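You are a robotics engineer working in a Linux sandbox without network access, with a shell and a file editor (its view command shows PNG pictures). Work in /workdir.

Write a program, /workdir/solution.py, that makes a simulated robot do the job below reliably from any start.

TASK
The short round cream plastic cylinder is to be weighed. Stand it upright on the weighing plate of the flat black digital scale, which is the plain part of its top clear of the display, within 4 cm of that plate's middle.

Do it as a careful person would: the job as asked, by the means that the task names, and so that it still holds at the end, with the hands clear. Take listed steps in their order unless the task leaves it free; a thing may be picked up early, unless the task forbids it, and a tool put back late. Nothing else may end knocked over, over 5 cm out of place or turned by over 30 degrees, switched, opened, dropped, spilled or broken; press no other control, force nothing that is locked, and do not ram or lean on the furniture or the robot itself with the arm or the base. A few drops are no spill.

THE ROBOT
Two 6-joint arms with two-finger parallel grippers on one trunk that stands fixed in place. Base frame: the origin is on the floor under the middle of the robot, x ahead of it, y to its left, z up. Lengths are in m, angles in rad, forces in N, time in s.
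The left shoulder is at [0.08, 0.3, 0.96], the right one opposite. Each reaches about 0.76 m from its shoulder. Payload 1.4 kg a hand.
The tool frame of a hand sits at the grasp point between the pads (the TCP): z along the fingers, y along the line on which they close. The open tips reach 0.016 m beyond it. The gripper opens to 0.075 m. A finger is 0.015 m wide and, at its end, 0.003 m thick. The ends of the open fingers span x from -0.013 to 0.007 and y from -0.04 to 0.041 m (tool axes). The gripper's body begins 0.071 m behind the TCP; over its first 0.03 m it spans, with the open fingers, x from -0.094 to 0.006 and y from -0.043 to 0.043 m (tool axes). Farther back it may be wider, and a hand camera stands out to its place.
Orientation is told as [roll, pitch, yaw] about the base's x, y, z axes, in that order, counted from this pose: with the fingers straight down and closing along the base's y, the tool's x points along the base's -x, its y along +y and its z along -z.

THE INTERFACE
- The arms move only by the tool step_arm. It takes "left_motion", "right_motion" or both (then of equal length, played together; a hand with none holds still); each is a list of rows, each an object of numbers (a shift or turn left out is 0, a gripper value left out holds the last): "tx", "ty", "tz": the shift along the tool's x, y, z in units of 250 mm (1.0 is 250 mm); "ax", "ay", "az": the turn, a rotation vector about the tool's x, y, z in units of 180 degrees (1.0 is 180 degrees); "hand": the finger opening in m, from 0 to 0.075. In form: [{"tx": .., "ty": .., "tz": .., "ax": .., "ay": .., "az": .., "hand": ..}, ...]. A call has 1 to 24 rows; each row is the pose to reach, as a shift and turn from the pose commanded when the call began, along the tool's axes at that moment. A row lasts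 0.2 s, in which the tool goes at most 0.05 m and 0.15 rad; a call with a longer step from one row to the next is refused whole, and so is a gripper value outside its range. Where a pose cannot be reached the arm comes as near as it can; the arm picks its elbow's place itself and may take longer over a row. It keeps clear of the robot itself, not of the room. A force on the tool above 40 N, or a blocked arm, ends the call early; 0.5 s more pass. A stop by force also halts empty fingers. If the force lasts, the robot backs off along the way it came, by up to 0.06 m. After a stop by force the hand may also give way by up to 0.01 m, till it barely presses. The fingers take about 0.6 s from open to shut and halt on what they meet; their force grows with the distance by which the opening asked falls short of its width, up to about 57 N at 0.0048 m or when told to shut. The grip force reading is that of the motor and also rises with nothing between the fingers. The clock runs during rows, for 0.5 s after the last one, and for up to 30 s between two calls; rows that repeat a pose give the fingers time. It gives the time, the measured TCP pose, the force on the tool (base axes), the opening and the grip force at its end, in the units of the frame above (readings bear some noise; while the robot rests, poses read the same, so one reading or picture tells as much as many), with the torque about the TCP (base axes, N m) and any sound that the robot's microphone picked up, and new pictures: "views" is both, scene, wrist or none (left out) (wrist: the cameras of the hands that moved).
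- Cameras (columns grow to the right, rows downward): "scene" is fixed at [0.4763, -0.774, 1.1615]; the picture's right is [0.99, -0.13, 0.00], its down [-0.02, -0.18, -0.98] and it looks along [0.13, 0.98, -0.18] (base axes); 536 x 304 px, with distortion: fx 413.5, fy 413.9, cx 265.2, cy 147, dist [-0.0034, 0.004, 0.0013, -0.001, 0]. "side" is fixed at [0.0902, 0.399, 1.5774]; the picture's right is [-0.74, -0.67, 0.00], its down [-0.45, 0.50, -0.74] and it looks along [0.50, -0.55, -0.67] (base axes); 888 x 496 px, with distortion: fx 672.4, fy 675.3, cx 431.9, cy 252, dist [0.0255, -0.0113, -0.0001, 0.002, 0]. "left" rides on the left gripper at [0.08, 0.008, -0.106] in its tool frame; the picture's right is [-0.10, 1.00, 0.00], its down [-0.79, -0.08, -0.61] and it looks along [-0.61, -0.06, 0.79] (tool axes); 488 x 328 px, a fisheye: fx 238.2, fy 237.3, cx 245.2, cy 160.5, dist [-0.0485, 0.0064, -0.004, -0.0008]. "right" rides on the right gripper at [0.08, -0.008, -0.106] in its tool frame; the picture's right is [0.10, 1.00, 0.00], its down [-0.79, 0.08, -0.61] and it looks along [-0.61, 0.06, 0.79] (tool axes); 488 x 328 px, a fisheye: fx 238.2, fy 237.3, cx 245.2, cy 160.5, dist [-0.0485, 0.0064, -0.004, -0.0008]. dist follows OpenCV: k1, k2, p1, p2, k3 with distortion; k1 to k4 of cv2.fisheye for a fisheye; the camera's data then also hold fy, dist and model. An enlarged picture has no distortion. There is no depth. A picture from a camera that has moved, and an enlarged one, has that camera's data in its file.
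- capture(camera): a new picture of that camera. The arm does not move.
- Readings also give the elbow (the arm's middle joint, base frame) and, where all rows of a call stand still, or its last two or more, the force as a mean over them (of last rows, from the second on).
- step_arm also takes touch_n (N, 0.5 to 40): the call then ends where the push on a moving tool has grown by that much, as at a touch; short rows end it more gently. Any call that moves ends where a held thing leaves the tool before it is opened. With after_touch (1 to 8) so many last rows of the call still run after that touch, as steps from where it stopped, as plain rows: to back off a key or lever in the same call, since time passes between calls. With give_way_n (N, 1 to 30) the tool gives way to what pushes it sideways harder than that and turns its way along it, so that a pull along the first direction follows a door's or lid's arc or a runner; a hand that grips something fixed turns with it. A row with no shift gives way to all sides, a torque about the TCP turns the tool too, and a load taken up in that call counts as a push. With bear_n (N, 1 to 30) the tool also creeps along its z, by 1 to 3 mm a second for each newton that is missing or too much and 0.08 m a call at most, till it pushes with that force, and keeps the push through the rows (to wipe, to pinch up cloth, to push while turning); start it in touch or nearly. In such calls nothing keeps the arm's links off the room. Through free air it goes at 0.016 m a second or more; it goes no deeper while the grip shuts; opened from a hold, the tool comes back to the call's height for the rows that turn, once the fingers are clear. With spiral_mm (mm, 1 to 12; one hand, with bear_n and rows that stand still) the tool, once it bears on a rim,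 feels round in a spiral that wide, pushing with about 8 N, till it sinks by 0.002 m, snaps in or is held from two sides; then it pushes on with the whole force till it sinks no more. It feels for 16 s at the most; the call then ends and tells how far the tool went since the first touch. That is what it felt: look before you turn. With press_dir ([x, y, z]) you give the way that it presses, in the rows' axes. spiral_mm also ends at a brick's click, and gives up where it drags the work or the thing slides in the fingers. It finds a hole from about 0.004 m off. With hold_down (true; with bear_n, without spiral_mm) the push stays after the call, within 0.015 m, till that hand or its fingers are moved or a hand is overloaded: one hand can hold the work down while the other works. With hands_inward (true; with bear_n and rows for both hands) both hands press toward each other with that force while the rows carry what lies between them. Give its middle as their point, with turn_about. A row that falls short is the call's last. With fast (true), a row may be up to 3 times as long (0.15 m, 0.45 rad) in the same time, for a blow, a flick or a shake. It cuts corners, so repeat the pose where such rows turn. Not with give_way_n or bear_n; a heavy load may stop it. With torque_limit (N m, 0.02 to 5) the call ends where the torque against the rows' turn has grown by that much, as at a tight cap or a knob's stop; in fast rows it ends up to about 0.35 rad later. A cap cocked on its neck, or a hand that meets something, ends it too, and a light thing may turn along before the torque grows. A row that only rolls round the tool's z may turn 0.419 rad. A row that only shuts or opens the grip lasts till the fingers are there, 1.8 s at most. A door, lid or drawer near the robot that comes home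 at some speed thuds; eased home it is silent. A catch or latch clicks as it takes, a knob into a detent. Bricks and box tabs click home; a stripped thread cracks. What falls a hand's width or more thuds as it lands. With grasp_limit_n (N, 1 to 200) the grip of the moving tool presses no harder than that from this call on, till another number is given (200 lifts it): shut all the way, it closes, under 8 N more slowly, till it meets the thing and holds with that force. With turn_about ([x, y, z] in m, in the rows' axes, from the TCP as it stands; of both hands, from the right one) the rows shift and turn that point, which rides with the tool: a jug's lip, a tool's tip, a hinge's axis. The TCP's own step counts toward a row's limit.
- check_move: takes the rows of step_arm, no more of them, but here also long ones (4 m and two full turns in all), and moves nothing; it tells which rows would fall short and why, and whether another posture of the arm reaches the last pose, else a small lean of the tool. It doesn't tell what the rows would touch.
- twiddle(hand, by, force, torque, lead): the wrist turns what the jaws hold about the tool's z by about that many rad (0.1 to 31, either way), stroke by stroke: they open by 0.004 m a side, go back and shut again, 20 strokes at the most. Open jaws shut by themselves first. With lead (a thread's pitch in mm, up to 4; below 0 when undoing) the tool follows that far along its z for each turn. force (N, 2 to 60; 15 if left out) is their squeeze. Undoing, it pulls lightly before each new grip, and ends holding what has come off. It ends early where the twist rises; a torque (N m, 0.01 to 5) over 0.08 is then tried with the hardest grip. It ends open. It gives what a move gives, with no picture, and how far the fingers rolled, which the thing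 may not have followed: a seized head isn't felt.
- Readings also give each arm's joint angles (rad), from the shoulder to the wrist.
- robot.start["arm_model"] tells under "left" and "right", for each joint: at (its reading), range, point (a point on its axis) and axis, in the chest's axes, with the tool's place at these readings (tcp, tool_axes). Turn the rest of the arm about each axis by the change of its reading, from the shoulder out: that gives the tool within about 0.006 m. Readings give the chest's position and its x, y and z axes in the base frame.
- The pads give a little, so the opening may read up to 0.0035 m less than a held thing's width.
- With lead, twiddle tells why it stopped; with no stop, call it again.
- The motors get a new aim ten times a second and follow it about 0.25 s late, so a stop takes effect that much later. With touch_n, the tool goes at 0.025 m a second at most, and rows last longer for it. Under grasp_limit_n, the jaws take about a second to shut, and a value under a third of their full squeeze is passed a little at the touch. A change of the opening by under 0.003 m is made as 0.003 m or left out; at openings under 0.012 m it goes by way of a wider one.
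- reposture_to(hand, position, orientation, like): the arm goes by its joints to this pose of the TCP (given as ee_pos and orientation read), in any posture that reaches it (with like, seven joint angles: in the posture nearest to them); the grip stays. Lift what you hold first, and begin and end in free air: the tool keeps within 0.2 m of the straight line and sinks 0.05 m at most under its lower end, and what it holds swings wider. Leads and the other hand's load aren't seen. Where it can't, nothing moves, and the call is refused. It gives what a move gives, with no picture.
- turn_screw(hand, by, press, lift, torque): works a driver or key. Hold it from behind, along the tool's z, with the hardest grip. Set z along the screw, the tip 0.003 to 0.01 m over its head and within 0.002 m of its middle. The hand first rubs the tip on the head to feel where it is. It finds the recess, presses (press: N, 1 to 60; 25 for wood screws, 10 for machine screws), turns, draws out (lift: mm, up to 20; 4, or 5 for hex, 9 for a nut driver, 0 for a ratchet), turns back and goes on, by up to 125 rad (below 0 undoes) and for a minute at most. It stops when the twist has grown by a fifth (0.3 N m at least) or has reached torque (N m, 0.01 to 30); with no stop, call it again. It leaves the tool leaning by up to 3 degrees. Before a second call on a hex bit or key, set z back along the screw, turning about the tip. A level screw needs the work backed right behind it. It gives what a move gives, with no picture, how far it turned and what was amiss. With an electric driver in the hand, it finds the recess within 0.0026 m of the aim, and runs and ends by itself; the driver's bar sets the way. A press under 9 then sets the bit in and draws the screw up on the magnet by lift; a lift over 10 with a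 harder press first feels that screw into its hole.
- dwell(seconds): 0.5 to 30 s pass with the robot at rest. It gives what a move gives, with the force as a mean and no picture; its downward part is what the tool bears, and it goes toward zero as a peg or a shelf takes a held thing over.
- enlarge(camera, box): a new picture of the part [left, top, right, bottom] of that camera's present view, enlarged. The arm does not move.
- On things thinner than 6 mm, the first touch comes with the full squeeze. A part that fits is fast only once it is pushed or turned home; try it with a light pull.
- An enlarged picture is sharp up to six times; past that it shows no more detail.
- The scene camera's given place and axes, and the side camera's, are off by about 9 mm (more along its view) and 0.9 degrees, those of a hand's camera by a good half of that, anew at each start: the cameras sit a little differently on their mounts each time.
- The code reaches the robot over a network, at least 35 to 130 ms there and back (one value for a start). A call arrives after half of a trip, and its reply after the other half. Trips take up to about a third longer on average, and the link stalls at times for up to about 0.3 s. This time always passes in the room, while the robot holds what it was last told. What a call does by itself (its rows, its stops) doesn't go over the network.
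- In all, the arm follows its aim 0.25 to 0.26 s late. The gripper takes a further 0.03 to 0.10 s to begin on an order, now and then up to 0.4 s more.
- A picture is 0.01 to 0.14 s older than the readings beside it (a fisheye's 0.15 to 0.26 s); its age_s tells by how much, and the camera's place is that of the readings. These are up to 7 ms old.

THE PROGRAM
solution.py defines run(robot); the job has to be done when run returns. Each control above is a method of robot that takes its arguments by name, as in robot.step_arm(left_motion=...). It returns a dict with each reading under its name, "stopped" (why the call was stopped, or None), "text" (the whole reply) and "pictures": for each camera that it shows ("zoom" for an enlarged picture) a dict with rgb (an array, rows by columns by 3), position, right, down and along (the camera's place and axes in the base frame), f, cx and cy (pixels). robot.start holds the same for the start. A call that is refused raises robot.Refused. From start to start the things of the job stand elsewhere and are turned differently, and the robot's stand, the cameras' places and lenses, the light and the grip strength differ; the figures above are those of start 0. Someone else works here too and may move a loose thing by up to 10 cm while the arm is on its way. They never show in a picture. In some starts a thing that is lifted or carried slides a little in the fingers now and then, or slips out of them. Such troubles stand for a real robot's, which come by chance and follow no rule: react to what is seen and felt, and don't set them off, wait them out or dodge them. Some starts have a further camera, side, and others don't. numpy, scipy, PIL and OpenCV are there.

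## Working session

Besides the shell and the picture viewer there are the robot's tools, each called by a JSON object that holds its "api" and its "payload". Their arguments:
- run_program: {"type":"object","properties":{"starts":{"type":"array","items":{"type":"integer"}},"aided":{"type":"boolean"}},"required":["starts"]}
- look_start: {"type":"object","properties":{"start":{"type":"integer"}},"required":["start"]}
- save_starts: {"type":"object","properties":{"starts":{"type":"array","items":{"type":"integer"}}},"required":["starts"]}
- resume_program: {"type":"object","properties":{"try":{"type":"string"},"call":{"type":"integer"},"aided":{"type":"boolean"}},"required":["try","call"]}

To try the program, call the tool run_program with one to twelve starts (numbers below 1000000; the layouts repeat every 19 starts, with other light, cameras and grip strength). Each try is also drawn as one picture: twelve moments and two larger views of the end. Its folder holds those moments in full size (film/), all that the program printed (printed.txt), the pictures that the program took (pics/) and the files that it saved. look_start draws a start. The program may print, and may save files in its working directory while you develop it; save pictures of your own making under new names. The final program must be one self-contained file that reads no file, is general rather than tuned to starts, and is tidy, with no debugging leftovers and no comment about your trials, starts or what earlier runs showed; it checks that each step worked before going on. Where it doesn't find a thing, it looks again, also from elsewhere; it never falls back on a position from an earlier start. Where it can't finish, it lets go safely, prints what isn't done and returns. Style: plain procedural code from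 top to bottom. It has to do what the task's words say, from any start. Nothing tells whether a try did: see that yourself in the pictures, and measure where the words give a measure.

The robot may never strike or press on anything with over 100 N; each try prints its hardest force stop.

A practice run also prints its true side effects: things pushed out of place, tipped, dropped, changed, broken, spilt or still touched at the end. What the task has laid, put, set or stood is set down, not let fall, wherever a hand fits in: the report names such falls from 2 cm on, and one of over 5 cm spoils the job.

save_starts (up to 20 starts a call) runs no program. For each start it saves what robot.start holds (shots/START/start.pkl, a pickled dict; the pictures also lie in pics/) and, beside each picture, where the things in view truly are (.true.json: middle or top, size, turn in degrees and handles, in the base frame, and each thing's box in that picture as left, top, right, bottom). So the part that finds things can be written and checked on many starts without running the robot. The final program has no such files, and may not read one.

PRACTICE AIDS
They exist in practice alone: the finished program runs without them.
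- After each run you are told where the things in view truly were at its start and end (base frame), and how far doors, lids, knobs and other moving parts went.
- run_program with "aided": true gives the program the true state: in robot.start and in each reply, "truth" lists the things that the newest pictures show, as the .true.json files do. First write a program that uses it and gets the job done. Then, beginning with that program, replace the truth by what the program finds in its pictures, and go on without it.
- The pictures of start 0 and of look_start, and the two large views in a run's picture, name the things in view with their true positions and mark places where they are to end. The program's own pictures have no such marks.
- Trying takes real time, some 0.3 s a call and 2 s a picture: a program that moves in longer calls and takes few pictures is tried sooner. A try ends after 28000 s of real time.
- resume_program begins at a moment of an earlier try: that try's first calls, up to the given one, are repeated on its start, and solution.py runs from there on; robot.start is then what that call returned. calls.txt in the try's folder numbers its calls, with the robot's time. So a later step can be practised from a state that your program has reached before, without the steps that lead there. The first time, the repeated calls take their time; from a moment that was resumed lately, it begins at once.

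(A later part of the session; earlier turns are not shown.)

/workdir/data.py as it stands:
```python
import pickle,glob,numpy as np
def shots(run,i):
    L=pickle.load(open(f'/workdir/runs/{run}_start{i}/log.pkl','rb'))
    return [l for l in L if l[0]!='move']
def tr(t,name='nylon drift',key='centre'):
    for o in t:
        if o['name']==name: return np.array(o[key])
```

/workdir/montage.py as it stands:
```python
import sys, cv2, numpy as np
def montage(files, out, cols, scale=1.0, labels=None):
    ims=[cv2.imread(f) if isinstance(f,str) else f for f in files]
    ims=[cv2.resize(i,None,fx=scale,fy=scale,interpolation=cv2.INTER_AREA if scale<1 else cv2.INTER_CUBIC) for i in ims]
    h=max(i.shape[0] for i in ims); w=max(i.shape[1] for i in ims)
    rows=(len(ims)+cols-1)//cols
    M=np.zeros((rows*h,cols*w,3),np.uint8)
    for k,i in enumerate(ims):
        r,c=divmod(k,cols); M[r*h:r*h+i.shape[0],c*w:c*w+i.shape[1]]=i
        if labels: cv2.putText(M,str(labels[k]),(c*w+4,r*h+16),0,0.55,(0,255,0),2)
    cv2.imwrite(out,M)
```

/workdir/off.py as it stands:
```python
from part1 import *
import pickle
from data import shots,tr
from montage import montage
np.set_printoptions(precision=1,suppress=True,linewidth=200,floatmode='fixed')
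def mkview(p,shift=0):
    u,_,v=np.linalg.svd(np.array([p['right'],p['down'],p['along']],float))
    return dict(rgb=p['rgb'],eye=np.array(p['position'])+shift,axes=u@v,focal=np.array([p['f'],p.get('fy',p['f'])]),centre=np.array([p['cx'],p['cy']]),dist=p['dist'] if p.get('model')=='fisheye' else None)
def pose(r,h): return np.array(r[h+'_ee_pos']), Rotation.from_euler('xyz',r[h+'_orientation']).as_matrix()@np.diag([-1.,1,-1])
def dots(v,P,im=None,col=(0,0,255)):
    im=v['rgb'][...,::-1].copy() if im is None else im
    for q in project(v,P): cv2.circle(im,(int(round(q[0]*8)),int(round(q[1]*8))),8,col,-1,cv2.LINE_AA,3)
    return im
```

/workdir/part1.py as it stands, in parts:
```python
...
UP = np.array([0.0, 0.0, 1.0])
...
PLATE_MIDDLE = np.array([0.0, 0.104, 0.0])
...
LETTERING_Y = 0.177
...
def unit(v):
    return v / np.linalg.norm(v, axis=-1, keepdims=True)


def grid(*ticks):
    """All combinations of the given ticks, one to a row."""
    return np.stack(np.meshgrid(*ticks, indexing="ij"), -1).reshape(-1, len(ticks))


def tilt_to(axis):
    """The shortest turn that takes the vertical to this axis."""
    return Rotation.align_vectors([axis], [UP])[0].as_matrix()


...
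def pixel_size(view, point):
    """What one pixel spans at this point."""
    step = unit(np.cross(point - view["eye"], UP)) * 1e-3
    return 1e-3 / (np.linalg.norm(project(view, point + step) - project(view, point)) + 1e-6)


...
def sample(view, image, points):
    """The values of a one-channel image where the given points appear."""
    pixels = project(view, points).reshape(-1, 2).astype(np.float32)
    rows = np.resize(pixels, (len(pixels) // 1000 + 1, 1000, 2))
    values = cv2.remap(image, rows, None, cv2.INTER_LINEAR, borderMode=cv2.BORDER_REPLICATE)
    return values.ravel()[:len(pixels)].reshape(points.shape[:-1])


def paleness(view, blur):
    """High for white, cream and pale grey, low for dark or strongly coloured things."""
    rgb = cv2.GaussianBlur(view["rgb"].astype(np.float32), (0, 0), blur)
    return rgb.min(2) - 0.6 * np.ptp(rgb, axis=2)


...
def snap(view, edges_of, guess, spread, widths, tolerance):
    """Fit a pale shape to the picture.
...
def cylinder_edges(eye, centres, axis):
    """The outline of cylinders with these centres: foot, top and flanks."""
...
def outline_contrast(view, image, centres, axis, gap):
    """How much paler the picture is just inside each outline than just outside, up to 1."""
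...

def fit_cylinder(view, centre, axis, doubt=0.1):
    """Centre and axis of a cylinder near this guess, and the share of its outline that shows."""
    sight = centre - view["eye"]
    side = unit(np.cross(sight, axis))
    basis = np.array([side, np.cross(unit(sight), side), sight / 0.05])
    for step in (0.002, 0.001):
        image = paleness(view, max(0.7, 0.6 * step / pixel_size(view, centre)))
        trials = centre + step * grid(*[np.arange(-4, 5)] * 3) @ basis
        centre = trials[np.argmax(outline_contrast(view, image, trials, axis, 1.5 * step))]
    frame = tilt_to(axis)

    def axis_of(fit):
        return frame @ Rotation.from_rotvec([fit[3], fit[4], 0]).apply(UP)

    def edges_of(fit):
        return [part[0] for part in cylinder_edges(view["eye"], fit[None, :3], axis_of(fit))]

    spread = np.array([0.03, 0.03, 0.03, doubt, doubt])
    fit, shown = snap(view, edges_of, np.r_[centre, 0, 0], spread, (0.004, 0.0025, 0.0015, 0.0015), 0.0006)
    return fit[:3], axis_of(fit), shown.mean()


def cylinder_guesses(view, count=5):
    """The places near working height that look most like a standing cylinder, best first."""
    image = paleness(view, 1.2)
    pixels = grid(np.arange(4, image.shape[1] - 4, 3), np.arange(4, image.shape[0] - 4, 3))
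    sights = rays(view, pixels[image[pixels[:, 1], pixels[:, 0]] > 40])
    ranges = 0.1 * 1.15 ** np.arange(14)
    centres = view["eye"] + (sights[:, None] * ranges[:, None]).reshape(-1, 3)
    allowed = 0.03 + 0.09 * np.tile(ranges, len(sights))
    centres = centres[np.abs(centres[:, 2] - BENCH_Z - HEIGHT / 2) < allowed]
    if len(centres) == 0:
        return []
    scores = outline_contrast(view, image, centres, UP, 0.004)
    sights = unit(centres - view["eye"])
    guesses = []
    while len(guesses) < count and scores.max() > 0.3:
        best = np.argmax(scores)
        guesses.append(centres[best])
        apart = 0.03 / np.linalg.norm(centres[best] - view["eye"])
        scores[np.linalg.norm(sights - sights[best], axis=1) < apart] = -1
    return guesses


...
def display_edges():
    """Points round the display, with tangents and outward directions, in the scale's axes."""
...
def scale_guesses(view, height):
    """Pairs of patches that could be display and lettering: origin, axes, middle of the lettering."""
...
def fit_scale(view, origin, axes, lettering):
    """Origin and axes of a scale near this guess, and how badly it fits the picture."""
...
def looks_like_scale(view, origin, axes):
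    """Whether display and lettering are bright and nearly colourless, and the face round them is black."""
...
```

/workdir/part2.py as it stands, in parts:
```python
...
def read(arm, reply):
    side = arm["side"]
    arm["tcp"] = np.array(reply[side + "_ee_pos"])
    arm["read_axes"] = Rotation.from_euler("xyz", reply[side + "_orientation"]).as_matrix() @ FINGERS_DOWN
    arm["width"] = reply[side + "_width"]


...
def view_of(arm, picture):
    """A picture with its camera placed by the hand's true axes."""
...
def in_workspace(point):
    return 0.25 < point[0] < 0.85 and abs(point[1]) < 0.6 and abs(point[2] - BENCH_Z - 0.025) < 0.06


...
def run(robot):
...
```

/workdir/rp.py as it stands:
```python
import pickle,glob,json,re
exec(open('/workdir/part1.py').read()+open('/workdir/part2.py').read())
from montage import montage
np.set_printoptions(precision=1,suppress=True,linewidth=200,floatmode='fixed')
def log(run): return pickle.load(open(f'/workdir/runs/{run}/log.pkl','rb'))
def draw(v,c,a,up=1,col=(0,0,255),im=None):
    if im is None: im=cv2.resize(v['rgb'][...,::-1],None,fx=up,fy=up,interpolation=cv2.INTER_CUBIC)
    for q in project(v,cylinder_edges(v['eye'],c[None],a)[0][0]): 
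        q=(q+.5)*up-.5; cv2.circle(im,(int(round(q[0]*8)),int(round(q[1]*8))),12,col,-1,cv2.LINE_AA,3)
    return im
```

View /workdir/v/a.png

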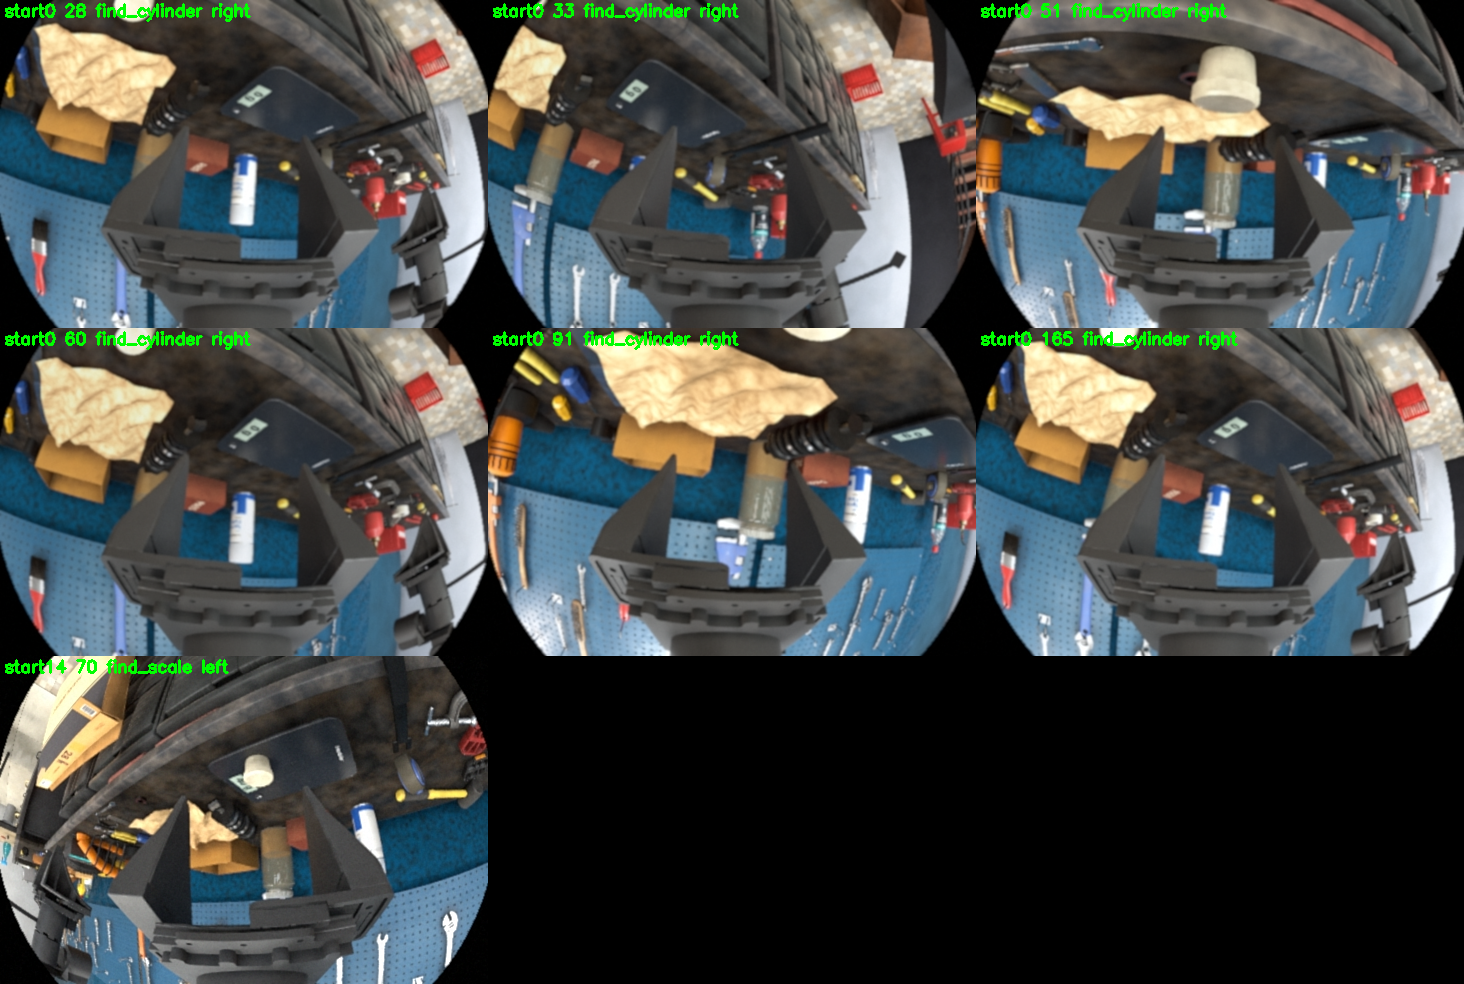

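```bash
cd /workdir; cat > t15.py <<'E'
from rp import *
from data import shots,tr
from off import mkview
import re
items=[]
for i in (0,1,4,6,8,14,17,18):
    for tag,h,r,p,t in shots('004',i):
        if tag.endswith('zoom') or tag=='start': continue
        items.append((f'4_{i}_{tag}_{h[0]}',mkview(p),tr(t),tr(t,'kitchen scale pan','top')))
for run in('006_start14','007_start0','007_start14','007_start4'):
    lines=[l for l in open(f'runs/{run}/dev.txt') if l.startswith('find_cylinder')]
    L=[x for x in log(run) if x[0]=='find_cylinder']; M=np.array([.62,.118,.878]) if run.endswith('t0') else np.array([.67,.068,.878]) if run.endswith('14') else np.array([.62,.068,.878])
    for l,(name,n,arm,x,r) in list(zip(lines,L))[:22]:
        c=np.array([float(q) for q in re.findall(r'-?\d+\.\d',l.split('true')[1])])/1e3
        items.append((f'{run}_{n}_{arm["side"][0]}',view_of(arm,arm['picture']),c,M))
pickle.dump(items,open('items.pkl','wb')); print(len(items))
E
python t15.py; cat > t16.py <<'E'
from rp import *
items=pickle.load(open('items.pkl','rb'))
def inside(v,c,a):
    P=cylinder_edges(v['eye'],c[None],a)[0][0]
    Q=(c+(P-c)[None]*np.array([.25,.5,.75])[:,None,None]).reshape(-1,3)
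    return np.stack([sample(v,ch,Q) for ch in cv2.split(np.float32(v['rgb']))],-1)
T=[];F=[]
for name,v,C,M in items:
    got=False
    for g in cylinder_guesses(v):
        if not in_workspace(g): continue
        c,a,s=fit_cylinder(v,g,UP)
        if s<.5 or not in_workspace(c): continue
        col=inside(v,c,a); m=np.median(col,0); lum=col.mean(1)
        oc=outline_contrast(v,paleness(v,.8),c[None],a,.002)[0]
        row=(name,s,np.ptp(m)/m.max(),(m[0]-m[1])/m.max(),m.max(),np.percentile(lum,10)/np.median(lum),oc,np.degrees(np.arccos(a[2])),c[2])
        true=C is not None and np.linalg.norm(c-C)<.045
        (T if true else F).append(row)
A=np.array([r[1:] for r in T]); np.set_printoptions(precision=2)
print(len(T)); print(np.percentile(A,[0,5,50,95,100],axis=0))
for r in T:
    if r[1]<.8: print('T',r[0],np.array(r[1:]))
for r in F: print('F',r[0],np.array(r[1:]))
E
time python t16.py
```

```text
131
116
[[  0.50   0.04  -0.06 137.06   0.44   0.45   0.27   0.86]
 [  0.72   0.08  -0.02 151.36   0.55   0.52   0.52   0.86]
 [  0.98   0.16   0.04 202.71   0.79   0.66   2.48   0.88]
 [  1.00   0.24   0.08 253.75   0.91   0.73   7.46   0.90]
 [  1.00   0.26   0.10 254.88   0.98   0.74   8.56   0.92]]
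T 4_1_b_l [  0.79   0.08  -0.06 138.41   0.80   0.63   1.74   0.87]
T 4_8_s1_l [  0.76   0.22   0.06 191.08   0.44   0.45   1.97   0.89]
T 4_14_s2_l [  0.67   0.17   0.05 194.88   0.59   0.56   7.66   0.87]
T 4_17_s2_l [  0.64   0.21   0.04 228.94   0.54   0.48   6.32   0.91]
T 4_18_a_l [  0.74   0.09  -0.00 253.64   0.77   0.52   3.70   0.88]
T 4_18_c_l [  0.55   0.19   0.04 228.12   0.70   0.52   8.50   0.90]
T 007_start0_55_r [  0.50   0.21   0.05 253.71   0.73   0.53   8.20   0.88]
T 007_start0_60_r [  0.55   0.09   0.01 235.00   0.95   0.49   0.54   0.87]
T 007_start14_89_l [  0.64   0.16   0.04 198.05   0.86   0.48   2.62   0.89]
F 4_0_survey_l [  0.55   0.12   0.01 115.01   0.75   0.36   4.64   0.90]
F 4_0_survey_l [  0.50   0.19   0.02 243.99   0.56   0.44   7.78   0.90]
F 4_0_survey_r [  0.93   0.07   0.01 206.07   0.84   0.45  13.91   0.89]
F 4_0_survey_r [ 0.60  0.07  0.06 87.27  0.52  0.40  8.48  0.87]
F 4_0_a_r [  0.74   0.03   0.02 106.08   0.62   0.44  13.61   0.83]
F 4_0_a_r [  0.52   0.12   0.04 227.72   0.82   0.44  14.70   0.91]
F 4_0_b_r [  0.62   0.11  -0.04 241.97   0.57   0.56  13.87   0.94]
F 4_0_b_r [ 0.76  0.06  0.04 88.59  0.69  0.48  3.34  0.94]
F 4_0_b_r [  0.81   0.05  -0.03 124.29   0.47   0.46   7.94   0.93]
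F 4_0_c_r [  0.67   0.15  -0.07 245.35   0.58   0.58  13.99   0.92]
F 4_0_c_r [  0.62   0.03  -0.02 128.48   0.45   0.45   6.93   0.93]
F 4_0_c_r [ 0.76  0.05  0.01 86.80  0.90  0.47  7.41  0.94]
F 4_0_a_l [  0.60   0.09   0.00 254.67   0.97   0.45   3.20   0.92]
F 4_0_b_l [  0.52   0.37   0.14 239.47   0.83   0.50   3.56   0.92]
F 4_0_b_l [  0.69   0.11   0.02 219.16   0.92   0.46   7.39   0.85]
F 4_0_b_l [  0.71   0.04  -0.04 125.57   0.81   0.47   8.90   0.84]
F 4_0_c_l [  0.64   0.11   0.02 223.53   0.93   0.47  10.37   0.83]
F 4_0_c_l [  0.74   0.10   0.00 254.38   0.96   0.48   7.73   0.87]
F 4_0_c_l [  0.57   0.39   0.15 224.12   0.87   0.46   7.00   0.90]
F 4_0_s1_l [ 0.50  0.13  0.02 99.95  0.81  0.37  6.00  0.90]
F 4_0_s2_l [ 0.62  0.14  0.06 50.28  0.73  0.43  3.13  0.94]
F 4_0_s2_l [  0.60   0.12   0.03 118.54   0.81   0.38   1.75   0.93]
F 4_1_survey_l [  0.57   0.12   0.06 143.16   0.82   0.45  13.96   0.90]
F 4_1_survey_l [ 0.52  0.04 -0.03 73.87  0.69  0.40 14.23  0.93]
F 4_1_survey_r [ 0.57  0.11  0.04 67.60  0.44  0.40  8.43  0.92]
F 4_1_a_r [  0.60   0.14   0.03 189.00   0.85   0.49  18.97   0.91]
F 4_1_a_r [ 0.50  0.07 -0.06 73.05  0.85  0.42 12.74  0.84]
F 4_1_a_r [ 0.71  0.10  0.04 56.58  0.89  0.41 11.24  0.94]
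F 4_1_b_r [  0.60   0.15   0.04 208.28   0.90   0.41  25.67   0.88]
F 4_1_c_r [  0.60   0.15   0.03 204.68   0.89   0.42  19.04   0.85]
F 4_1_c_r [ 0.67  0.07  0.02 70.61  0.49  0.35  2.47  0.93]
F 4_1_a_l [  0.69   0.19   0.05 142.86   0.46   0.40   6.44   0.93]
F 4_1_a_l [  0.62   0.06  -0.06 173.60   0.70   0.47   5.70   0.93]
F 4_1_s1_l [ 0.64  0.06 -0.04 57.54  0.64  0.45 12.70  0.92]
F 4_4_survey_l [  0.52   0.35   0.10 238.70   0.46   0.46  11.70   0.88]
F 4_4_survey_r [  0.62   0.10   0.03 165.41   0.91   0.43   3.18   0.89]
F 4_4_a_r [ 0.55  0.15 -0.08 75.70  0.81  0.40 18.57  0.91]
F 4_4_b_r [  0.52   0.11  -0.07 109.31   0.65   0.44   4.56   0.91]
F 4_4_b_r [  0.55   0.24   0.03 254.62   0.92   0.36   4.28   0.89]
F 4_4_c_r [  0.57   0.11  -0.06 103.00   0.82   0.52   8.89   0.87]
F 4_4_c_r [  0.62   0.22   0.03 238.39   0.92   0.38  12.69   0.83]
F 4_4_a_l [  0.64   0.12  -0.12 115.85   0.45   0.55  15.89   0.86]
F 4_4_a_l [  0.50   0.08  -0.00 167.23   0.60   0.50   9.73   0.91]
F 4_4_b_l [  0.62   0.17  -0.15 101.00   0.52   0.56   2.80   0.84]
F 4_4_b_l [  0.60   0.09  -0.06 126.73   0.78   0.44   7.66   0.88]
F 4_4_b_l [  0.55   0.09  -0.00 165.72   0.61   0.50   1.61   0.87]
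F 4_4_c_l [  0.76   0.23  -0.19 106.23   0.62   0.53  11.83   0.85]
F 4_4_c_l [  0.55   0.35   0.13 209.18   0.34   0.44  16.27   0.89]
F 4_4_c_l [ 0.69  0.03  0.01 65.72  0.47  0.46  5.01  0.87]
F 4_6_survey_l [  0.62   0.01  -0.01 244.23   0.88   0.46   8.69   0.91]
F 4_6_survey_l [  0.69   0.36   0.15 219.27   0.38   0.47   9.25   0.89]
F 4_6_survey_l [  0.60   0.04   0.03 102.78   0.60   0.50  13.15   0.83]
F 4_6_a_r [ 0.60  0.10  0.07 78.12  0.47  0.43  6.13  0.87]
F 4_6_c_r [  0.55   0.26   0.03 254.31   0.89   0.40   8.56   0.91]
F 4_6_c_r [  0.50   0.04   0.01 157.64   0.60   0.53  12.76   0.87]
F 4_6_c_r [ 0.55  0.22  0.19 87.56  0.90  0.40  1.41  0.90]
F 4_6_a_l [ 0.74  0.34  0.15 41.25  0.67  0.61 10.60  0.92]
F 4_6_a_l [ 0.67  0.18  0.12 58.26  0.70  0.48 13.11  0.90]
F 4_6_b_l [  0.60   0.25   0.03 254.59   0.91   0.54   8.05   0.90]
F 4_6_b_l [  0.76   0.01   0.01 169.38   0.82   0.45   9.98   0.85]
F 4_6_b_l [  0.62   0.01  -0.01 254.02   0.51   0.49   5.40   0.92]
F 4_6_c_l [  0.50   0.25   0.03 254.72   0.91   0.51   9.10   0.88]
F 4_6_c_l [  0.74   0.01   0.01 184.89   0.80   0.46   7.41   0.84]
F 4_6_c_l [  0.50   0.23   0.00 254.48   0.68   0.46   0.77   0.84]
F 4_6_c_l [  0.71   0.07   0.04 101.11   0.56   0.48   8.51   0.86]
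F 4_6_s1_l [ 0.60  0.16  0.08 94.28  0.45  0.45 10.80  0.94]
F 4_6_s1_l [  0.57   0.16   0.05 130.75   0.80   0.43   7.96   0.89]
F 4_6_s2_l [ 0.55  0.16  0.10 68.61  0.63  0.43  4.15  0.92]
F 4_8_survey_l [  0.57   0.06   0.01 253.71   0.79   0.51   7.50   0.93]
F 4_8_survey_l [  0.69   0.29   0.08 102.68   0.59   0.51  12.98   0.94]
F 4_8_survey_l [  0.64   0.37   0.09 223.66   0.58   0.42   1.66   0.83]
F 4_8_survey_r [  0.60   0.07  -0.03 176.72   0.24   0.44  11.36   0.94]
F 4_8_survey_r [  0.83   0.11   0.02 208.89   0.91   0.46  15.90   0.87]
F 4_8_survey_r [ 0.52  0.05 -0.02 79.19  0.83  0.43 13.19  0.87]
F 4_8_a_r [  0.67   0.06  -0.03 106.42   0.48   0.47   8.23   0.94]
F 4_8_b_r [  0.62   0.24   0.15 239.29   0.72   0.46  12.00   0.87]
F 4_8_b_r [  0.50   0.22   0.00 255.00   0.96   0.47   5.80   0.91]
F 4_8_b_r [ 0.69  0.10  0.06 87.75  0.61  0.58  9.18  0.94]
F 4_8_c_r [  0.52   0.17   0.00 254.89   0.98   0.50   8.24   0.88]
F 4_8_c_r [  0.74   0.06  -0.05 120.77   0.48   0.51   5.26   0.92]
F 4_8_c_r [ 0.60  0.31  0.12 96.23  0.77  0.46  9.66  0.88]
F 4_8_a_l [ 0.74  0.03 -0.03 59.81  0.81  0.57 18.77  0.90]
F 4_8_a_l [  0.67   0.15   0.01 254.81   0.97   0.45   9.39   0.92]
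F 4_8_a_l [  0.55   0.31   0.02 254.79   0.93   0.49   7.36   0.92]
F 4_8_b_l [  0.55   0.11   0.00 254.50   0.93   0.50   3.62   0.85]
F 4_8_b_l [  0.83   0.15   0.05 165.19   0.90   0.55  12.32   0.89]
F 4_8_c_l [  0.52   0.22   0.07 236.89   0.87   0.46   8.36   0.87]
F 4_8_c_l [  0.74   0.23   0.17 171.69   0.45   0.50   5.13   0.93]
F 4_8_s2_l [ 0.57  0.19  0.09 84.26  0.72  0.55  7.56  0.94]
F 4_8_s2_l [  0.62   0.35   0.07 254.23   0.86   0.49   8.31   0.93]
F 4_14_survey_l [  0.62   0.07   0.06 119.80   0.87   0.40   9.22   0.83]
F 4_14_survey_l [ 0.67  0.23  0.11 53.01  0.82  0.42  8.94  0.93]
F 4_14_survey_r [  0.64   0.40   0.17 232.79   0.90   0.41  11.91   0.93]
F 4_14_a_r [ 0.60  0.04  0.04 97.82  0.59  0.43  6.67  0.88]
F 4_14_a_r [ 0.62  0.06  0.03 41.75  0.84  0.45  8.53  0.93]
F 4_14_b_r [ 0.79  0.02  0.02 86.16  0.59  0.42  7.97  0.88]
F 4_14_c_r [  0.69   0.41   0.17 244.27   0.87   0.54  20.20   0.89]
F 4_14_c_r [ 0.62  0.08  0.04 64.98  0.81  0.40 10.87  0.87]
F 4_14_a_l [ 0.81  0.10  0.05 38.83  0.83  0.55  7.27  0.89]
F 4_14_a_l [  0.57   0.12   0.03 218.30   0.95   0.47   5.53   0.85]
F 4_14_a_l [  0.57   0.09  -0.09 132.40   0.33   0.42  10.30   0.84]
F 4_14_b_l [ 0.79  0.11  0.08 51.74  0.82  0.62  5.89  0.88]
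F 4_14_b_l [ 0.69  0.13  0.07 78.98  0.75  0.50 12.72  0.87]
F 4_14_b_l [ 0.55  0.25  0.08 51.98  0.50  0.52  3.56  0.90]
F 4_14_b_l [  0.52   0.04   0.00 186.61   0.68   0.41   5.80   0.89]
F 4_14_c_l [ 0.81  0.04  0.04 51.51  0.80  0.56  5.35  0.86]
F 4_14_c_l [  0.79   0.09  -0.09 130.98   0.47   0.48  10.06   0.84]
F 4_14_s2_l [ 0.55  0.12  0.04 82.73  0.59  0.49  5.06  0.92]
F 4_14_s2_l [ 0.76  0.32  0.14 38.91  0.55  0.56  5.74  0.92]
F 4_14_s2_l [ 0.57  0.17  0.08 81.36  0.69  0.52  2.81  0.91]
F 4_17_survey_l [  0.55   0.13   0.07 139.99   0.93   0.45  14.65   0.90]
F 4_17_survey_l [  0.52   0.21   0.06 126.78   0.77   0.43  10.89   0.93]
F 4_17_survey_r [  0.55   0.05  -0.02 103.08   0.69   0.44   3.49   0.88]
F 4_17_survey_r [  0.55   0.23   0.10 220.67   0.93   0.38   0.42   0.89]
F 4_17_survey_r [  0.55   0.44   0.17 219.80   0.88   0.42   5.02   0.86]
F 4_17_a_r [  0.60   0.06  -0.01 147.03   0.77   0.47   6.97   0.87]
F 4_17_a_r [  0.67   0.19   0.06 217.46   0.91   0.50  14.77   0.89]
F 4_17_a_r [ 0.79  0.03 -0.01 98.46  0.57  0.45 13.85  0.85]
F 4_17_a_r [  0.60   0.42   0.15 231.12   0.90   0.40   3.47   0.88]
F 4_17_b_r [  0.62   0.07  -0.02 164.90   0.72   0.51  12.15   0.87]
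F 4_17_b_r [  0.55   0.37   0.12 238.43   0.71   0.44   8.81   0.89]
F 4_17_c_r [  0.60   0.06  -0.01 191.53   0.80   0.46   9.42   0.85]
F 4_17_c_r [  0.64   0.28   0.12 210.67   0.55   0.48  16.06   0.91]
F 4_17_a_l [  0.74   0.12  -0.12 141.46   0.75   0.55  11.53   0.86]
F 4_17_b_l [  0.76   0.11  -0.11 163.21   0.74   0.56  18.17   0.86]
F 4_17_b_l [  0.55   0.20   0.07 221.95   0.67   0.46  21.95   0.87]
F 4_17_b_l [ 0.60  0.18  0.08 91.86  0.62  0.52  5.94  0.91]
F 4_17_b_l [  0.71   0.07   0.00 179.47   0.73   0.46  11.28   0.89]
F 4_17_c_l [  0.60   0.19   0.06 223.40   0.67   0.51  24.22   0.85]
F 4_17_c_l [  0.57   0.36   0.11 250.46   0.86   0.50   5.16   0.91]
F 4_17_c_l [  0.64   0.06   0.00 196.50   0.76   0.47   6.12   0.89]
F 4_17_s1_l [  0.50   0.08   0.02 116.68   0.52   0.54  11.64   0.89]
F 4_17_s2_l [  0.57   0.25   0.04 251.04   0.93   0.38   7.40   0.90]
F 4_17_s2_l [ 0.52  0.20  0.10 92.54  0.50  0.43 10.96  0.92]
F 4_18_survey_l [  0.60   0.12   0.00 251.41   0.52   0.52  13.89   0.90]
F 4_18_survey_r [ 0.71  0.10  0.05 77.90  0.38  0.35 14.01  0.90]
F 4_18_survey_r [  0.50   0.22   0.12 178.69   0.93   0.42  10.59   0.91]
F 4_18_a_r [  0.55   0.18   0.09 199.23   0.90   0.49   7.48   0.83]
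F 4_18_a_r [ 0.60  0.02  0.01 95.05  0.80  0.49 11.97  0.85]
F 4_18_a_r [  0.57   0.26   0.18 202.80   0.60   0.48   1.73   0.86]
F 4_18_a_l [ 0.60  0.13  0.06 77.89  0.43  0.65  5.67  0.92]
F 4_18_a_l [  0.74   0.03  -0.03 206.41   0.83   0.46   6.59   0.88]
F 4_18_b_l [ 0.64  0.08  0.03 76.42  0.66  0.62  5.30  0.91]
F 4_18_b_l [  0.60   0.09   0.00 254.55   0.97   0.56   8.98   0.89]
F 4_18_b_l [  0.71   0.02  -0.02 213.88   0.81   0.47   6.31   0.88]
F 4_18_c_l [ 0.55  0.22 -0.22 83.91  0.41  0.55  1.46  0.92]
F 4_18_c_l [  0.76   0.05  -0.00 254.75   0.97   0.53   7.42   0.87]
F 4_18_s1_l [ 0.67  0.13  0.07 69.63  0.48  0.48  1.25  0.93]
F 4_18_s1_l [ 0.62  0.15  0.05 85.22  0.83  0.47 10.10  0.90]
F 4_18_s2_l [  0.60   0.03  -0.03 151.65   0.82   0.45   6.40   0.86]
F 006_start14_17_r [  0.60   0.01  -0.01 160.60   0.71   0.50   7.14   0.87]
F 006_start14_17_r [ 0.55  0.19  0.08 40.23  0.67  0.40  4.67  0.94]
F 006_start14_22_r [  0.76   0.02  -0.02 174.06   0.80   0.45   2.61   0.85]
F 006_start14_22_r [  0.64   0.39   0.15 233.20   0.90   0.48   9.16   0.88]
F 006_start14_26_r [  0.60   0.04  -0.03 160.97   0.40   0.48   2.45   0.88]
F 006_start14_26_r [ 0.60  0.11 -0.05 99.48  0.44  0.47  1.11  0.94]
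F 006_start14_26_r [  0.64   0.37   0.13 240.00   0.91   0.45   2.67   0.89]
F 006_start14_26_r [ 0.69  0.14 -0.04 77.11  0.84  0.47  3.22  0.90]
F 006_start14_31_r [ 0.64  0.08 -0.05 98.84  0.50  0.48  3.77  0.92]
F 006_start14_39_r [  0.74   0.10  -0.10 162.21   0.61   0.57  11.40   0.84]
F 006_start14_74_r [  0.62   0.34   0.12 250.25   0.91   0.41  13.26   0.91]
F 006_start14_74_r [  0.55   0.12  -0.12 123.74   0.41   0.41  17.19   0.86]
F 006_start14_74_r [ 0.55  0.09  0.07 90.82  0.60  0.41  6.07  0.92]
F 006_start14_78_r [  0.60   0.34   0.10 253.74   0.92   0.42  15.95   0.91]
F 006_start14_78_r [ 0.55  0.02 -0.02 87.80  0.50  0.39  8.21  0.92]
F 006_start14_78_r [  0.50   0.11  -0.11 127.87   0.56   0.41  16.61   0.87]
F 007_start0_8_l [ 0.79  0.13  0.06 67.19  0.61  0.52 17.18  0.91]
F 007_start0_8_l [  0.52   0.40   0.15 199.79   0.41   0.34   6.31   0.90]
F 007_start0_8_l [ 0.62  0.13  0.00 99.79  0.82  0.32  3.17  0.88]
F 007_start0_12_l [ 0.57  0.07 -0.05 95.99  0.70  0.47  6.32  0.90]
F 007_start0_12_l [  0.64   0.12   0.02 254.28   0.96   0.47   4.66   0.91]
F 007_start0_17_l [  0.62   0.11   0.03 216.51   0.92   0.50   4.35   0.84]
F 007_start0_17_l [  0.76   0.12   0.02 251.92   0.95   0.51   7.18   0.89]
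F 007_start0_17_l [  0.52   0.39   0.15 219.90   0.87   0.42   3.59   0.90]
F 007_start0_23_l [ 0.79  0.12  0.06 54.64  0.68  0.57 10.05  0.90]
F 007_start0_23_l [ 0.57  0.12  0.01 95.70  0.84  0.30  1.82  0.88]
F 007_start0_28_r [ 0.64  0.10  0.05 60.84  0.77  0.45 13.09  0.94]
F 007_start0_33_r [ 0.64  0.20  0.06 72.38  0.72  0.41 15.18  0.94]
F 007_start0_33_r [  0.62   0.31   0.09 240.34   0.91   0.45  10.57   0.87]
F 007_start0_37_r [  0.69   0.42   0.36 247.98   0.77   0.49  10.92   0.84]
F 007_start0_37_r [  0.67   0.10   0.04 233.34   0.87   0.47  13.71   0.90]
F 007_start0_41_r [  0.62   0.27   0.06 254.09   0.94   0.52  15.73   0.87]
F 007_start0_41_r [ 0.60  0.07  0.03 54.42  0.83  0.45  7.15  0.87]
F 007_start0_46_r [  0.69   0.26   0.04 255.00   0.94   0.52  18.33   0.86]
F 007_start0_46_r [  0.57   0.30   0.07 254.89   0.95   0.48  13.23   0.89]
F 007_start0_51_r [  0.71   0.31   0.09 250.09   0.92   0.52  17.95   0.87]
F 007_start0_51_r [  0.60   0.34   0.11 247.99   0.94   0.53  13.74   0.87]
F 007_start0_51_r [  0.67   0.34   0.12 250.36   0.94   0.48   7.63   0.87]
F 007_start0_55_r [  0.74   0.26   0.02 254.87   0.94   0.52  17.76   0.86]
F 007_start0_55_r [  0.71   0.29   0.05 254.76   0.95   0.50   8.45   0.87]
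F 007_start0_55_r [  0.57   0.30   0.06 254.69   0.95   0.51   9.94   0.87]
F 007_start0_60_r [  0.57   0.34   0.11 232.45   0.92   0.36   3.25   0.87]
F 007_start0_63_r [  0.52   0.11   0.01 113.66   0.51   0.35   5.77   0.94]
F 007_start0_63_r [  0.57   0.26   0.05 243.11   0.93   0.39   4.42   0.89]
F 007_start0_67_r [ 0.60  0.17  0.11 51.98  0.87  0.51 16.54  0.93]
F 007_start0_71_r [ 0.62  0.07  0.03 56.32  0.84  0.47  8.55  0.87]
F 007_start0_71_r [ 0.60  0.02 -0.00 49.07  0.62  0.58  9.44  0.93]
F 007_start0_71_r [ 0.60  0.16  0.09 60.62  0.46  0.48  3.88  0.88]
F 007_start0_76_r [ 0.52  0.05  0.05 69.77  0.89  0.45  3.11  0.87]
F 007_start0_76_r [  0.67   0.30   0.08 246.13   0.93   0.52  19.63   0.86]
F 007_start0_82_r [ 0.64  0.18  0.11 45.53  0.78  0.48  3.21  0.89]
F 007_start0_82_r [  0.69   0.35   0.12 243.78   0.95   0.48   4.53   0.87]
F 007_start0_82_r [  0.50   0.29   0.08 245.56   0.92   0.36  12.60   0.84]
F 007_start0_82_r [  0.69   0.33   0.05 138.23   0.71   0.39   3.93   0.90]
F 007_start0_86_r [ 0.62  0.17  0.12 44.69  0.80  0.49  5.23  0.89]
F 007_start0_86_r [  0.69   0.34   0.12 240.72   0.95   0.48   3.90   0.87]
F 007_start0_86_r [  0.50   0.53  -0.20 174.89   0.53   0.48   9.57   0.92]
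F 007_start0_86_r [  0.79   0.31   0.09 241.62   0.92   0.52  17.34   0.86]
F 007_start0_91_r [ 0.57  0.13  0.08 38.16  0.68  0.42 14.89  0.91]
F 007_start0_91_r [ 0.64  0.12  0.06 54.46  0.81  0.40 13.95  0.87]
F 007_start0_91_r [  0.52   0.32   0.10 254.11   0.92   0.38   2.70   0.90]
F 007_start0_94_r [ 0.64  0.13  0.07 40.15  0.84  0.51 13.40  0.89]
F 007_start0_94_r [ 0.60  0.14  0.09 51.85  0.82  0.43 11.26  0.86]
F 007_start0_102_r [  0.60   0.31   0.09 250.84   0.90   0.41   5.72   0.86]
F 007_start0_102_r [  0.57   0.26   0.06 252.52   0.90   0.41   5.88   0.90]
F 007_start14_13_r [ 0.64  0.00  0.00 57.39  0.84  0.45 16.41  0.94]
F 007_start14_13_r [  0.62   0.15   0.07 204.40   0.92   0.36   9.58   0.90]
F 007_start14_17_r [  0.67   0.02  -0.02 161.60   0.75   0.46   1.37   0.86]
F 007_start14_17_r [ 0.60  0.15  0.04 39.29  0.38  0.46 10.11  0.94]
F 007_start14_17_r [  0.67   0.38   0.14 239.48   0.92   0.45  11.36   0.87]
F 007_start14_17_r [  0.74   0.11  -0.06 101.08   0.47   0.41   3.59   0.93]
F 007_start14_22_r [  0.64   0.02  -0.01 171.01   0.75   0.41  10.65   0.87]
F 007_start14_22_r [ 0.60  0.08  0.07 48.33  0.78  0.52  4.83  0.92]
F 007_start14_22_r [  0.69   0.24   0.09 107.38   0.80   0.42   3.51   0.93]
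F 007_start14_26_r [ 0.50  0.12  0.11 50.78  0.75  0.48  3.00  0.91]
F 007_start14_26_r [  0.55   0.38   0.14 239.65   0.94   0.45   8.91   0.89]
F 007_start14_26_r [ 0.62  0.08 -0.05 94.30  0.46  0.48  0.86  0.94]
F 007_start14_71_l [  0.60   0.40   0.16 244.04   0.40   0.42   8.63   0.94]
F 007_start14_76_r [  0.50   0.15   0.07 202.31   0.93   0.37   3.46   0.90]
F 007_start14_81_l [ 0.50  0.06 -0.03 71.44  0.82  0.39 13.47  0.84]
F 007_start14_81_l [ 0.64  0.15  0.03 99.44  0.76  0.36  9.18  0.94]
F 007_start14_89_l [ 0.71  0.18  0.09 52.73  0.83  0.55  2.32  0.92]
F 007_start14_89_l [  0.55   0.15   0.05 118.00   0.64   0.47  11.08   0.94]
F 007_start14_101_l [ 0.55  0.10 -0.00 99.95  0.52  0.37 12.96  0.94]
F 007_start14_101_l [ 0.67  0.14  0.07 46.56  0.78  0.47  1.01  0.92]
F 007_start14_101_l [  0.57   0.41   0.16 248.57   0.80   0.53  10.15   0.92]
F 007_start14_106_l [ 0.64  0.21  0.07 55.89  0.67  0.58  2.79  0.91]
F 007_start14_106_l [  0.55   0.01  -0.01 123.29   0.82   0.45   5.39   0.85]
F 007_start14_110_l [ 0.55  0.04  0.02 53.06  0.66  0.46  3.90  0.89]
F 007_start14_110_l [  0.57   0.02   0.01 140.67   0.77   0.44   7.19   0.85]
F 007_start14_145_l [ 0.55  0.05 -0.02 79.27  0.82  0.39 14.48  0.83]
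F 007_start14_145_l [  0.50   0.16   0.03 109.92   0.74   0.38  13.47   0.94]
F 007_start4_8_l [  0.57   0.33   0.12 231.41   0.47   0.43  14.75   0.93]
F 007_start4_12_l [  0.69   0.14  -0.14 134.13   0.48   0.48  10.12   0.84]
F 007_start4_12_l [  0.52   0.05  -0.05 166.04   0.63   0.48   6.58   0.92]
F 007_start4_17_l [  0.64   0.16  -0.16 125.27   0.45   0.53  11.49   0.83]
F 007_start4_17_l [  0.55   0.35   0.12 161.14   0.84   0.40  10.78   0.90]
F 007_start4_22_l [  0.64   0.34   0.12 180.68   0.82   0.50   7.18   0.89]
F 007_start4_22_l [  0.50   0.08  -0.01 212.13   0.88   0.43   5.80   0.85]
F 007_start4_64_l [  0.60   0.32   0.13 202.48   0.28   0.35   6.47   0.92]
real	3m31.655s
user	3m3.228s
sys	0m20.001s
```

```bash
cd /workdir; python - <<'E'
s=open('part1.py').read()
a=s.index('def fit_cylinder('); b=s.index('def cylinder_guesses(')
s=s[:a]+'''def fit_cylinder(view, centre, axis, rough=True):
    """Centre and axis of a cylinder near this guess, and how well it shows (a perfect one gives 1.8).

    A guess that isn't rough is held to, so that pale things behind the cylinder can't draw the fit away.
    """
    sight = centre - view["eye"]
    side = unit(np.cross(sight, axis))
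    basis = np.array([side, np.cross(unit(sight), side), sight / 0.05])
    for step in (0.002, 0.001) if rough else ():
        image = paleness(view, max(0.7, 0.6 * step / pixel_size(view, centre)))
        trials = centre + step * grid(*[np.arange(-4, 5)] * 3) @ basis
        centre = trials[np.argmax(outline_contrast(view, image, trials, axis, 1.5 * step))]
    frame = tilt_to(axis)

    def axis_of(fit):
        return frame @ Rotation.from_rotvec([fit[3], fit[4], 0]).apply(UP)

    def edges_of(fit):
        return [part[0] for part in cylinder_edges(view["eye"], fit[None, :3], axis_of(fit))]

    spread = np.repeat([0.03, 0.1] if rough else [0.0015, 0.01], [3, 2])
    widths = (0.004, 0.0025, 0.0015, 0.0015)[0 if rough else 1:]
    fit, shown = snap(view, edges_of, np.r_[centre, 0, 0], spread, widths, 0.0006)
    centre, axis, image = fit[:3], axis_of(fit), paleness(view, 0.8)
    bright = np.median(sample(view, image, centre + 0.006 * grid(*[[-1, 0, 1]] * 3))) > 70
    return centre, axis, bright * (shown.mean() + outline_contrast(view, image, centre[None], axis, 0.002)[0])


'''+s[b:]
open('part1.py','w').write(s)
E
cat > t17.py <<'E'
from rp import *
for run in('006_start0','007_start0','007_start14','007_start4'):
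    for name,n,arm,x,r in log(run):
        if name=='find_cylinder' and isinstance(x,np.ndarray) and np.linalg.norm(x-arm['tcp'])<.058:
            v=view_of(arm,arm['picture']); c,a,s=fit_cylinder(v,x,UP); c2,a2,s2=fit_cylinder(v,x,UP,False)
            print(run,n,r is not None,'%.0f'%(1e3*(arm['tcp']-x)[2]),1e3*(c-x),np.degrees(a[:2]),'%.2f |'%s,1e3*(c2-x),np.degrees(a2[:2]),'%.2f'%s2, 'pale %.0f'%sample(v,paleness(v,2),c2[None])[0])
E
python t17.py
```

```text
006_start0 20 True 45 [ 0.3 -0.2 -0.6] [-1.5  1.6] 1.66 | [-0.1  0.1 -0.3] [-0.3  0.5] 1.66 pale 148
006_start0 26 True 5 [-2.2  2.9  2.4] [-0.6  2.3] 1.33 | [0.5 0.2 0.5] [ 0.2 -0.2] 1.22 pale 140
006_start0 33 False 9 [-7.5  9.1  5.2] [-3.3 -0.5] 1.06 | [ 2.1 -1.4 -1.3] [0.1 0.1] 1.30 pale 137
006_start0 51 True 44 [-0.1  0.0 -0.1] [-0.2  0.1] 1.66 | [-0.2  0.2  0.0] [0.0 0.0] 1.66 pale 180
006_start0 58 True 6 [-1.9  3.0  3.1] [-1.0  2.7] 1.43 | [0.5 0.5 1.2] [ 0.2 -0.3] 1.25 pale 134
006_start0 66 False 8 [ 3.3 -1.8 -2.1] [-0.4  0.7] 1.30 | [ 2.2 -0.6 -1.5] [0.1 0.3] 1.22 pale 137
006_start0 84 True 43 [-0.1  0.4  0.1] [ 0.2 -0.3] 1.64 | [0.0 0.4 0.0] [ 0.0 -0.1] 1.64 pale 181
006_start0 91 False 9 [-4.6  4.9  3.6] [-1.9  3.2] 1.26 | [-0.2  0.5  0.5] [0.4 0.1] 1.35 pale 124
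006_start0 111 True 43 [ 0.6  1.0 -0.2] [-0.9 -0.1] 1.69 | [ 0.5  1.1 -0.1] [-0.5 -0.2] 1.69 pale 189
006_start0 116 True 9 [-4.1  3.4  3.4] [-1.3  3.1] 1.31 | [-0.6 -0.4  0.8] [ 0.0 -0.1] 1.35 pale 127
006_start0 125 False 8 [ 4.2 -3.1 -2.7] [-0.7  0.0] 1.31 | [ 3.3 -2.2 -2.2] [ 0.3 -0.1] 1.35 pale 126
007_start0 51 False 48 [-20.7  -5.0  18.0] [-5.2 -5.3] 1.03 | [ 0.6  0.5 -1.0] [0.7 0.0] 1.35 pale 168
007_start0 55 False 48 [-20.4  -4.2  17.6] [-6.7 -4.1] 1.03 | [ 0.7  0.6 -1.1] [ 0.6 -0.0] 1.31 pale 187
007_start0 82 False 45 [-19.0  -4.2  17.6] [-3.1 -3.2] 1.01 | [-1.0  0.0  0.4] [ 0.1 -0.1] 1.18 pale 165
007_start0 86 True 46 [-21.6  -4.1  17.0] [-6.0 -7.2] 1.00 | [-0.3  0.3 -0.1] [ 0.4 -0.1] 1.19 pale 162
007_start0 122 False 46 [-16.2  -2.3  17.0] [-5.4 -1.2] 0.98 | [-0.1  2.1 -0.7] [ 0.5 -0.3] 1.34 pale 180
007_start0 126 False 46 [-17.7  -3.2  16.6] [-7.6 -5.3] 1.10 | [ 0.3  2.2 -1.1] [0.7 0.0] 1.33 pale 208
007_start0 153 True 46 [-19.0  -3.0  17.6] [-3.7 -3.9] 1.10 | [-0.5  1.7 -0.8] [0.5 0.2] 1.32 pale 187
007_start0 187 False 44 [-16.1  -3.3  15.2] [-8.2 -3.6] 0.95 | [ 0.0  2.1 -0.6] [ 0.4 -0.1] 1.29 pale 183
007_start0 192 False 44 [-24.1  -5.3  15.4] [-12.2  -7.8] 1.10 | [-0.2  1.9 -0.4] [0.4 0.0] 1.27 pale 177
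007_start0 218 False 47 [-16.5  -1.8  14.5] [-9.6 -2.7] 0.96 | [-0.1  2.2 -0.8] [0.5 0.2] 1.28 pale 167
007_start0 222 False 47 [-16.9  -2.0  14.6] [-9.4 -2.6] 0.91 | [-0.3  2.1 -0.7] [0.5 0.1] 1.28 pale 174
007_start14 26 True 46 [-1.3 -1.0 -0.4] [-0.2  0.4] 1.64 | [-1.3 -1.0 -0.4] [-0.1  0.2] 1.64 pale 170
007_start14 110 True 49 [-0.6 -0.7  0.0] [0.0 0.2] 1.57 | [-0.6 -0.7  0.0] [0.1 0.1] 1.57 pale 143
007_start4 22 True 47 [2.5 2.1 0.0] [ 0.1 -0.3] 1.58 | [2.5 2.1 0.0] [-0.1 -0.1] 1.58 pale 152
```

```bash
cd /workdir; cat > t18.py <<'E'
from rp import *
items=pickle.load(open('items.pkl','rb'))
T=[];F=[];miss=[]
def feats(view,origin,axes):
    g=np.float32(view['rgb']).mean(2)
    def val(P): return sample(view,g,origin+P@axes.T)
    d=np.percentile(val(grid(np.linspace(-0.028, 0.028, 9), np.linspace(-0.01, 0.01, 5),[0])),60)
    P,_,o=display_edges(); ring=val(P+0.008*o)
    let=val(grid(np.linspace(-.015,.015,9),[LETTERING_Y],[0])).mean()
    around=val(np.vstack([grid(np.linspace(-.04,.04,9),[LETTERING_Y-.018,LETTERING_Y+.014],[0]),grid([-.045,.045],[LETTERING_Y],[0])]))
    return d,np.percentile(ring,70)/d,let/d,np.percentile(around,80)/let
for name,v,C,M in items:
    if M is None: continue
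    fits=[fit_scale(v,*g) for g in scale_guesses(v,.878) if in_workspace(g[0]) and looks_like_scale(v,*g[:2])]
    fits=sorted([f for f in fits if f[2]<25 and looks_like_scale(v,*f[:2])],key=lambda f:f[2])
    seen=set()
    for f in fits:
        m=f[0]+f[1]@PLATE_MIDDLE; t=np.linalg.norm(m-M)<.06
        if t in seen: continue
        seen.add(t); (T if t else F).append((name,f[2],*feats(v,*f[:2]),*m))
np.set_printoptions(precision=2)
print(len(T),len(items)); print(np.percentile(np.array([r[1:6] for r in T]),[0,5,50,95,100],axis=0))
for r in F: print('F',r[0],np.array(r[1:]))
E
time python t18.py
```

```text
56 131
[[  0.29 127.70   0.25   0.31   0.26]
 [  0.54 143.56   0.26   0.62   0.29]
 [  2.19 189.68   0.29   0.86   0.34]
 [ 11.94 249.60   0.36   1.15   0.49]
 [ 22.62 254.37   0.45   1.22   2.00]]
F 4_1_b_l [ 23.78 113.85   0.48   0.71   1.66   0.74  -0.59   0.84]
F 006_start14_22_r [ 24.33 144.00   0.48   0.54   0.96   0.73   0.13   0.90]
F 007_start0_63_r [ 23.13 166.93   0.38   0.67   1.07   0.72   0.38   0.87]
F 007_start14_8_l [  8.07 249.03   0.86   0.41   0.83   0.49  -0.33   0.87]
F 007_start14_22_r [ 23.87 146.84   0.51   0.51   1.04   0.76   0.15   0.90]
F 007_start14_145_l [ 13.31 245.73   0.85   0.49   0.76   0.51  -0.32   0.89]
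real	1m19.888s
user	1m31.178s
sys	0m3.616s
```

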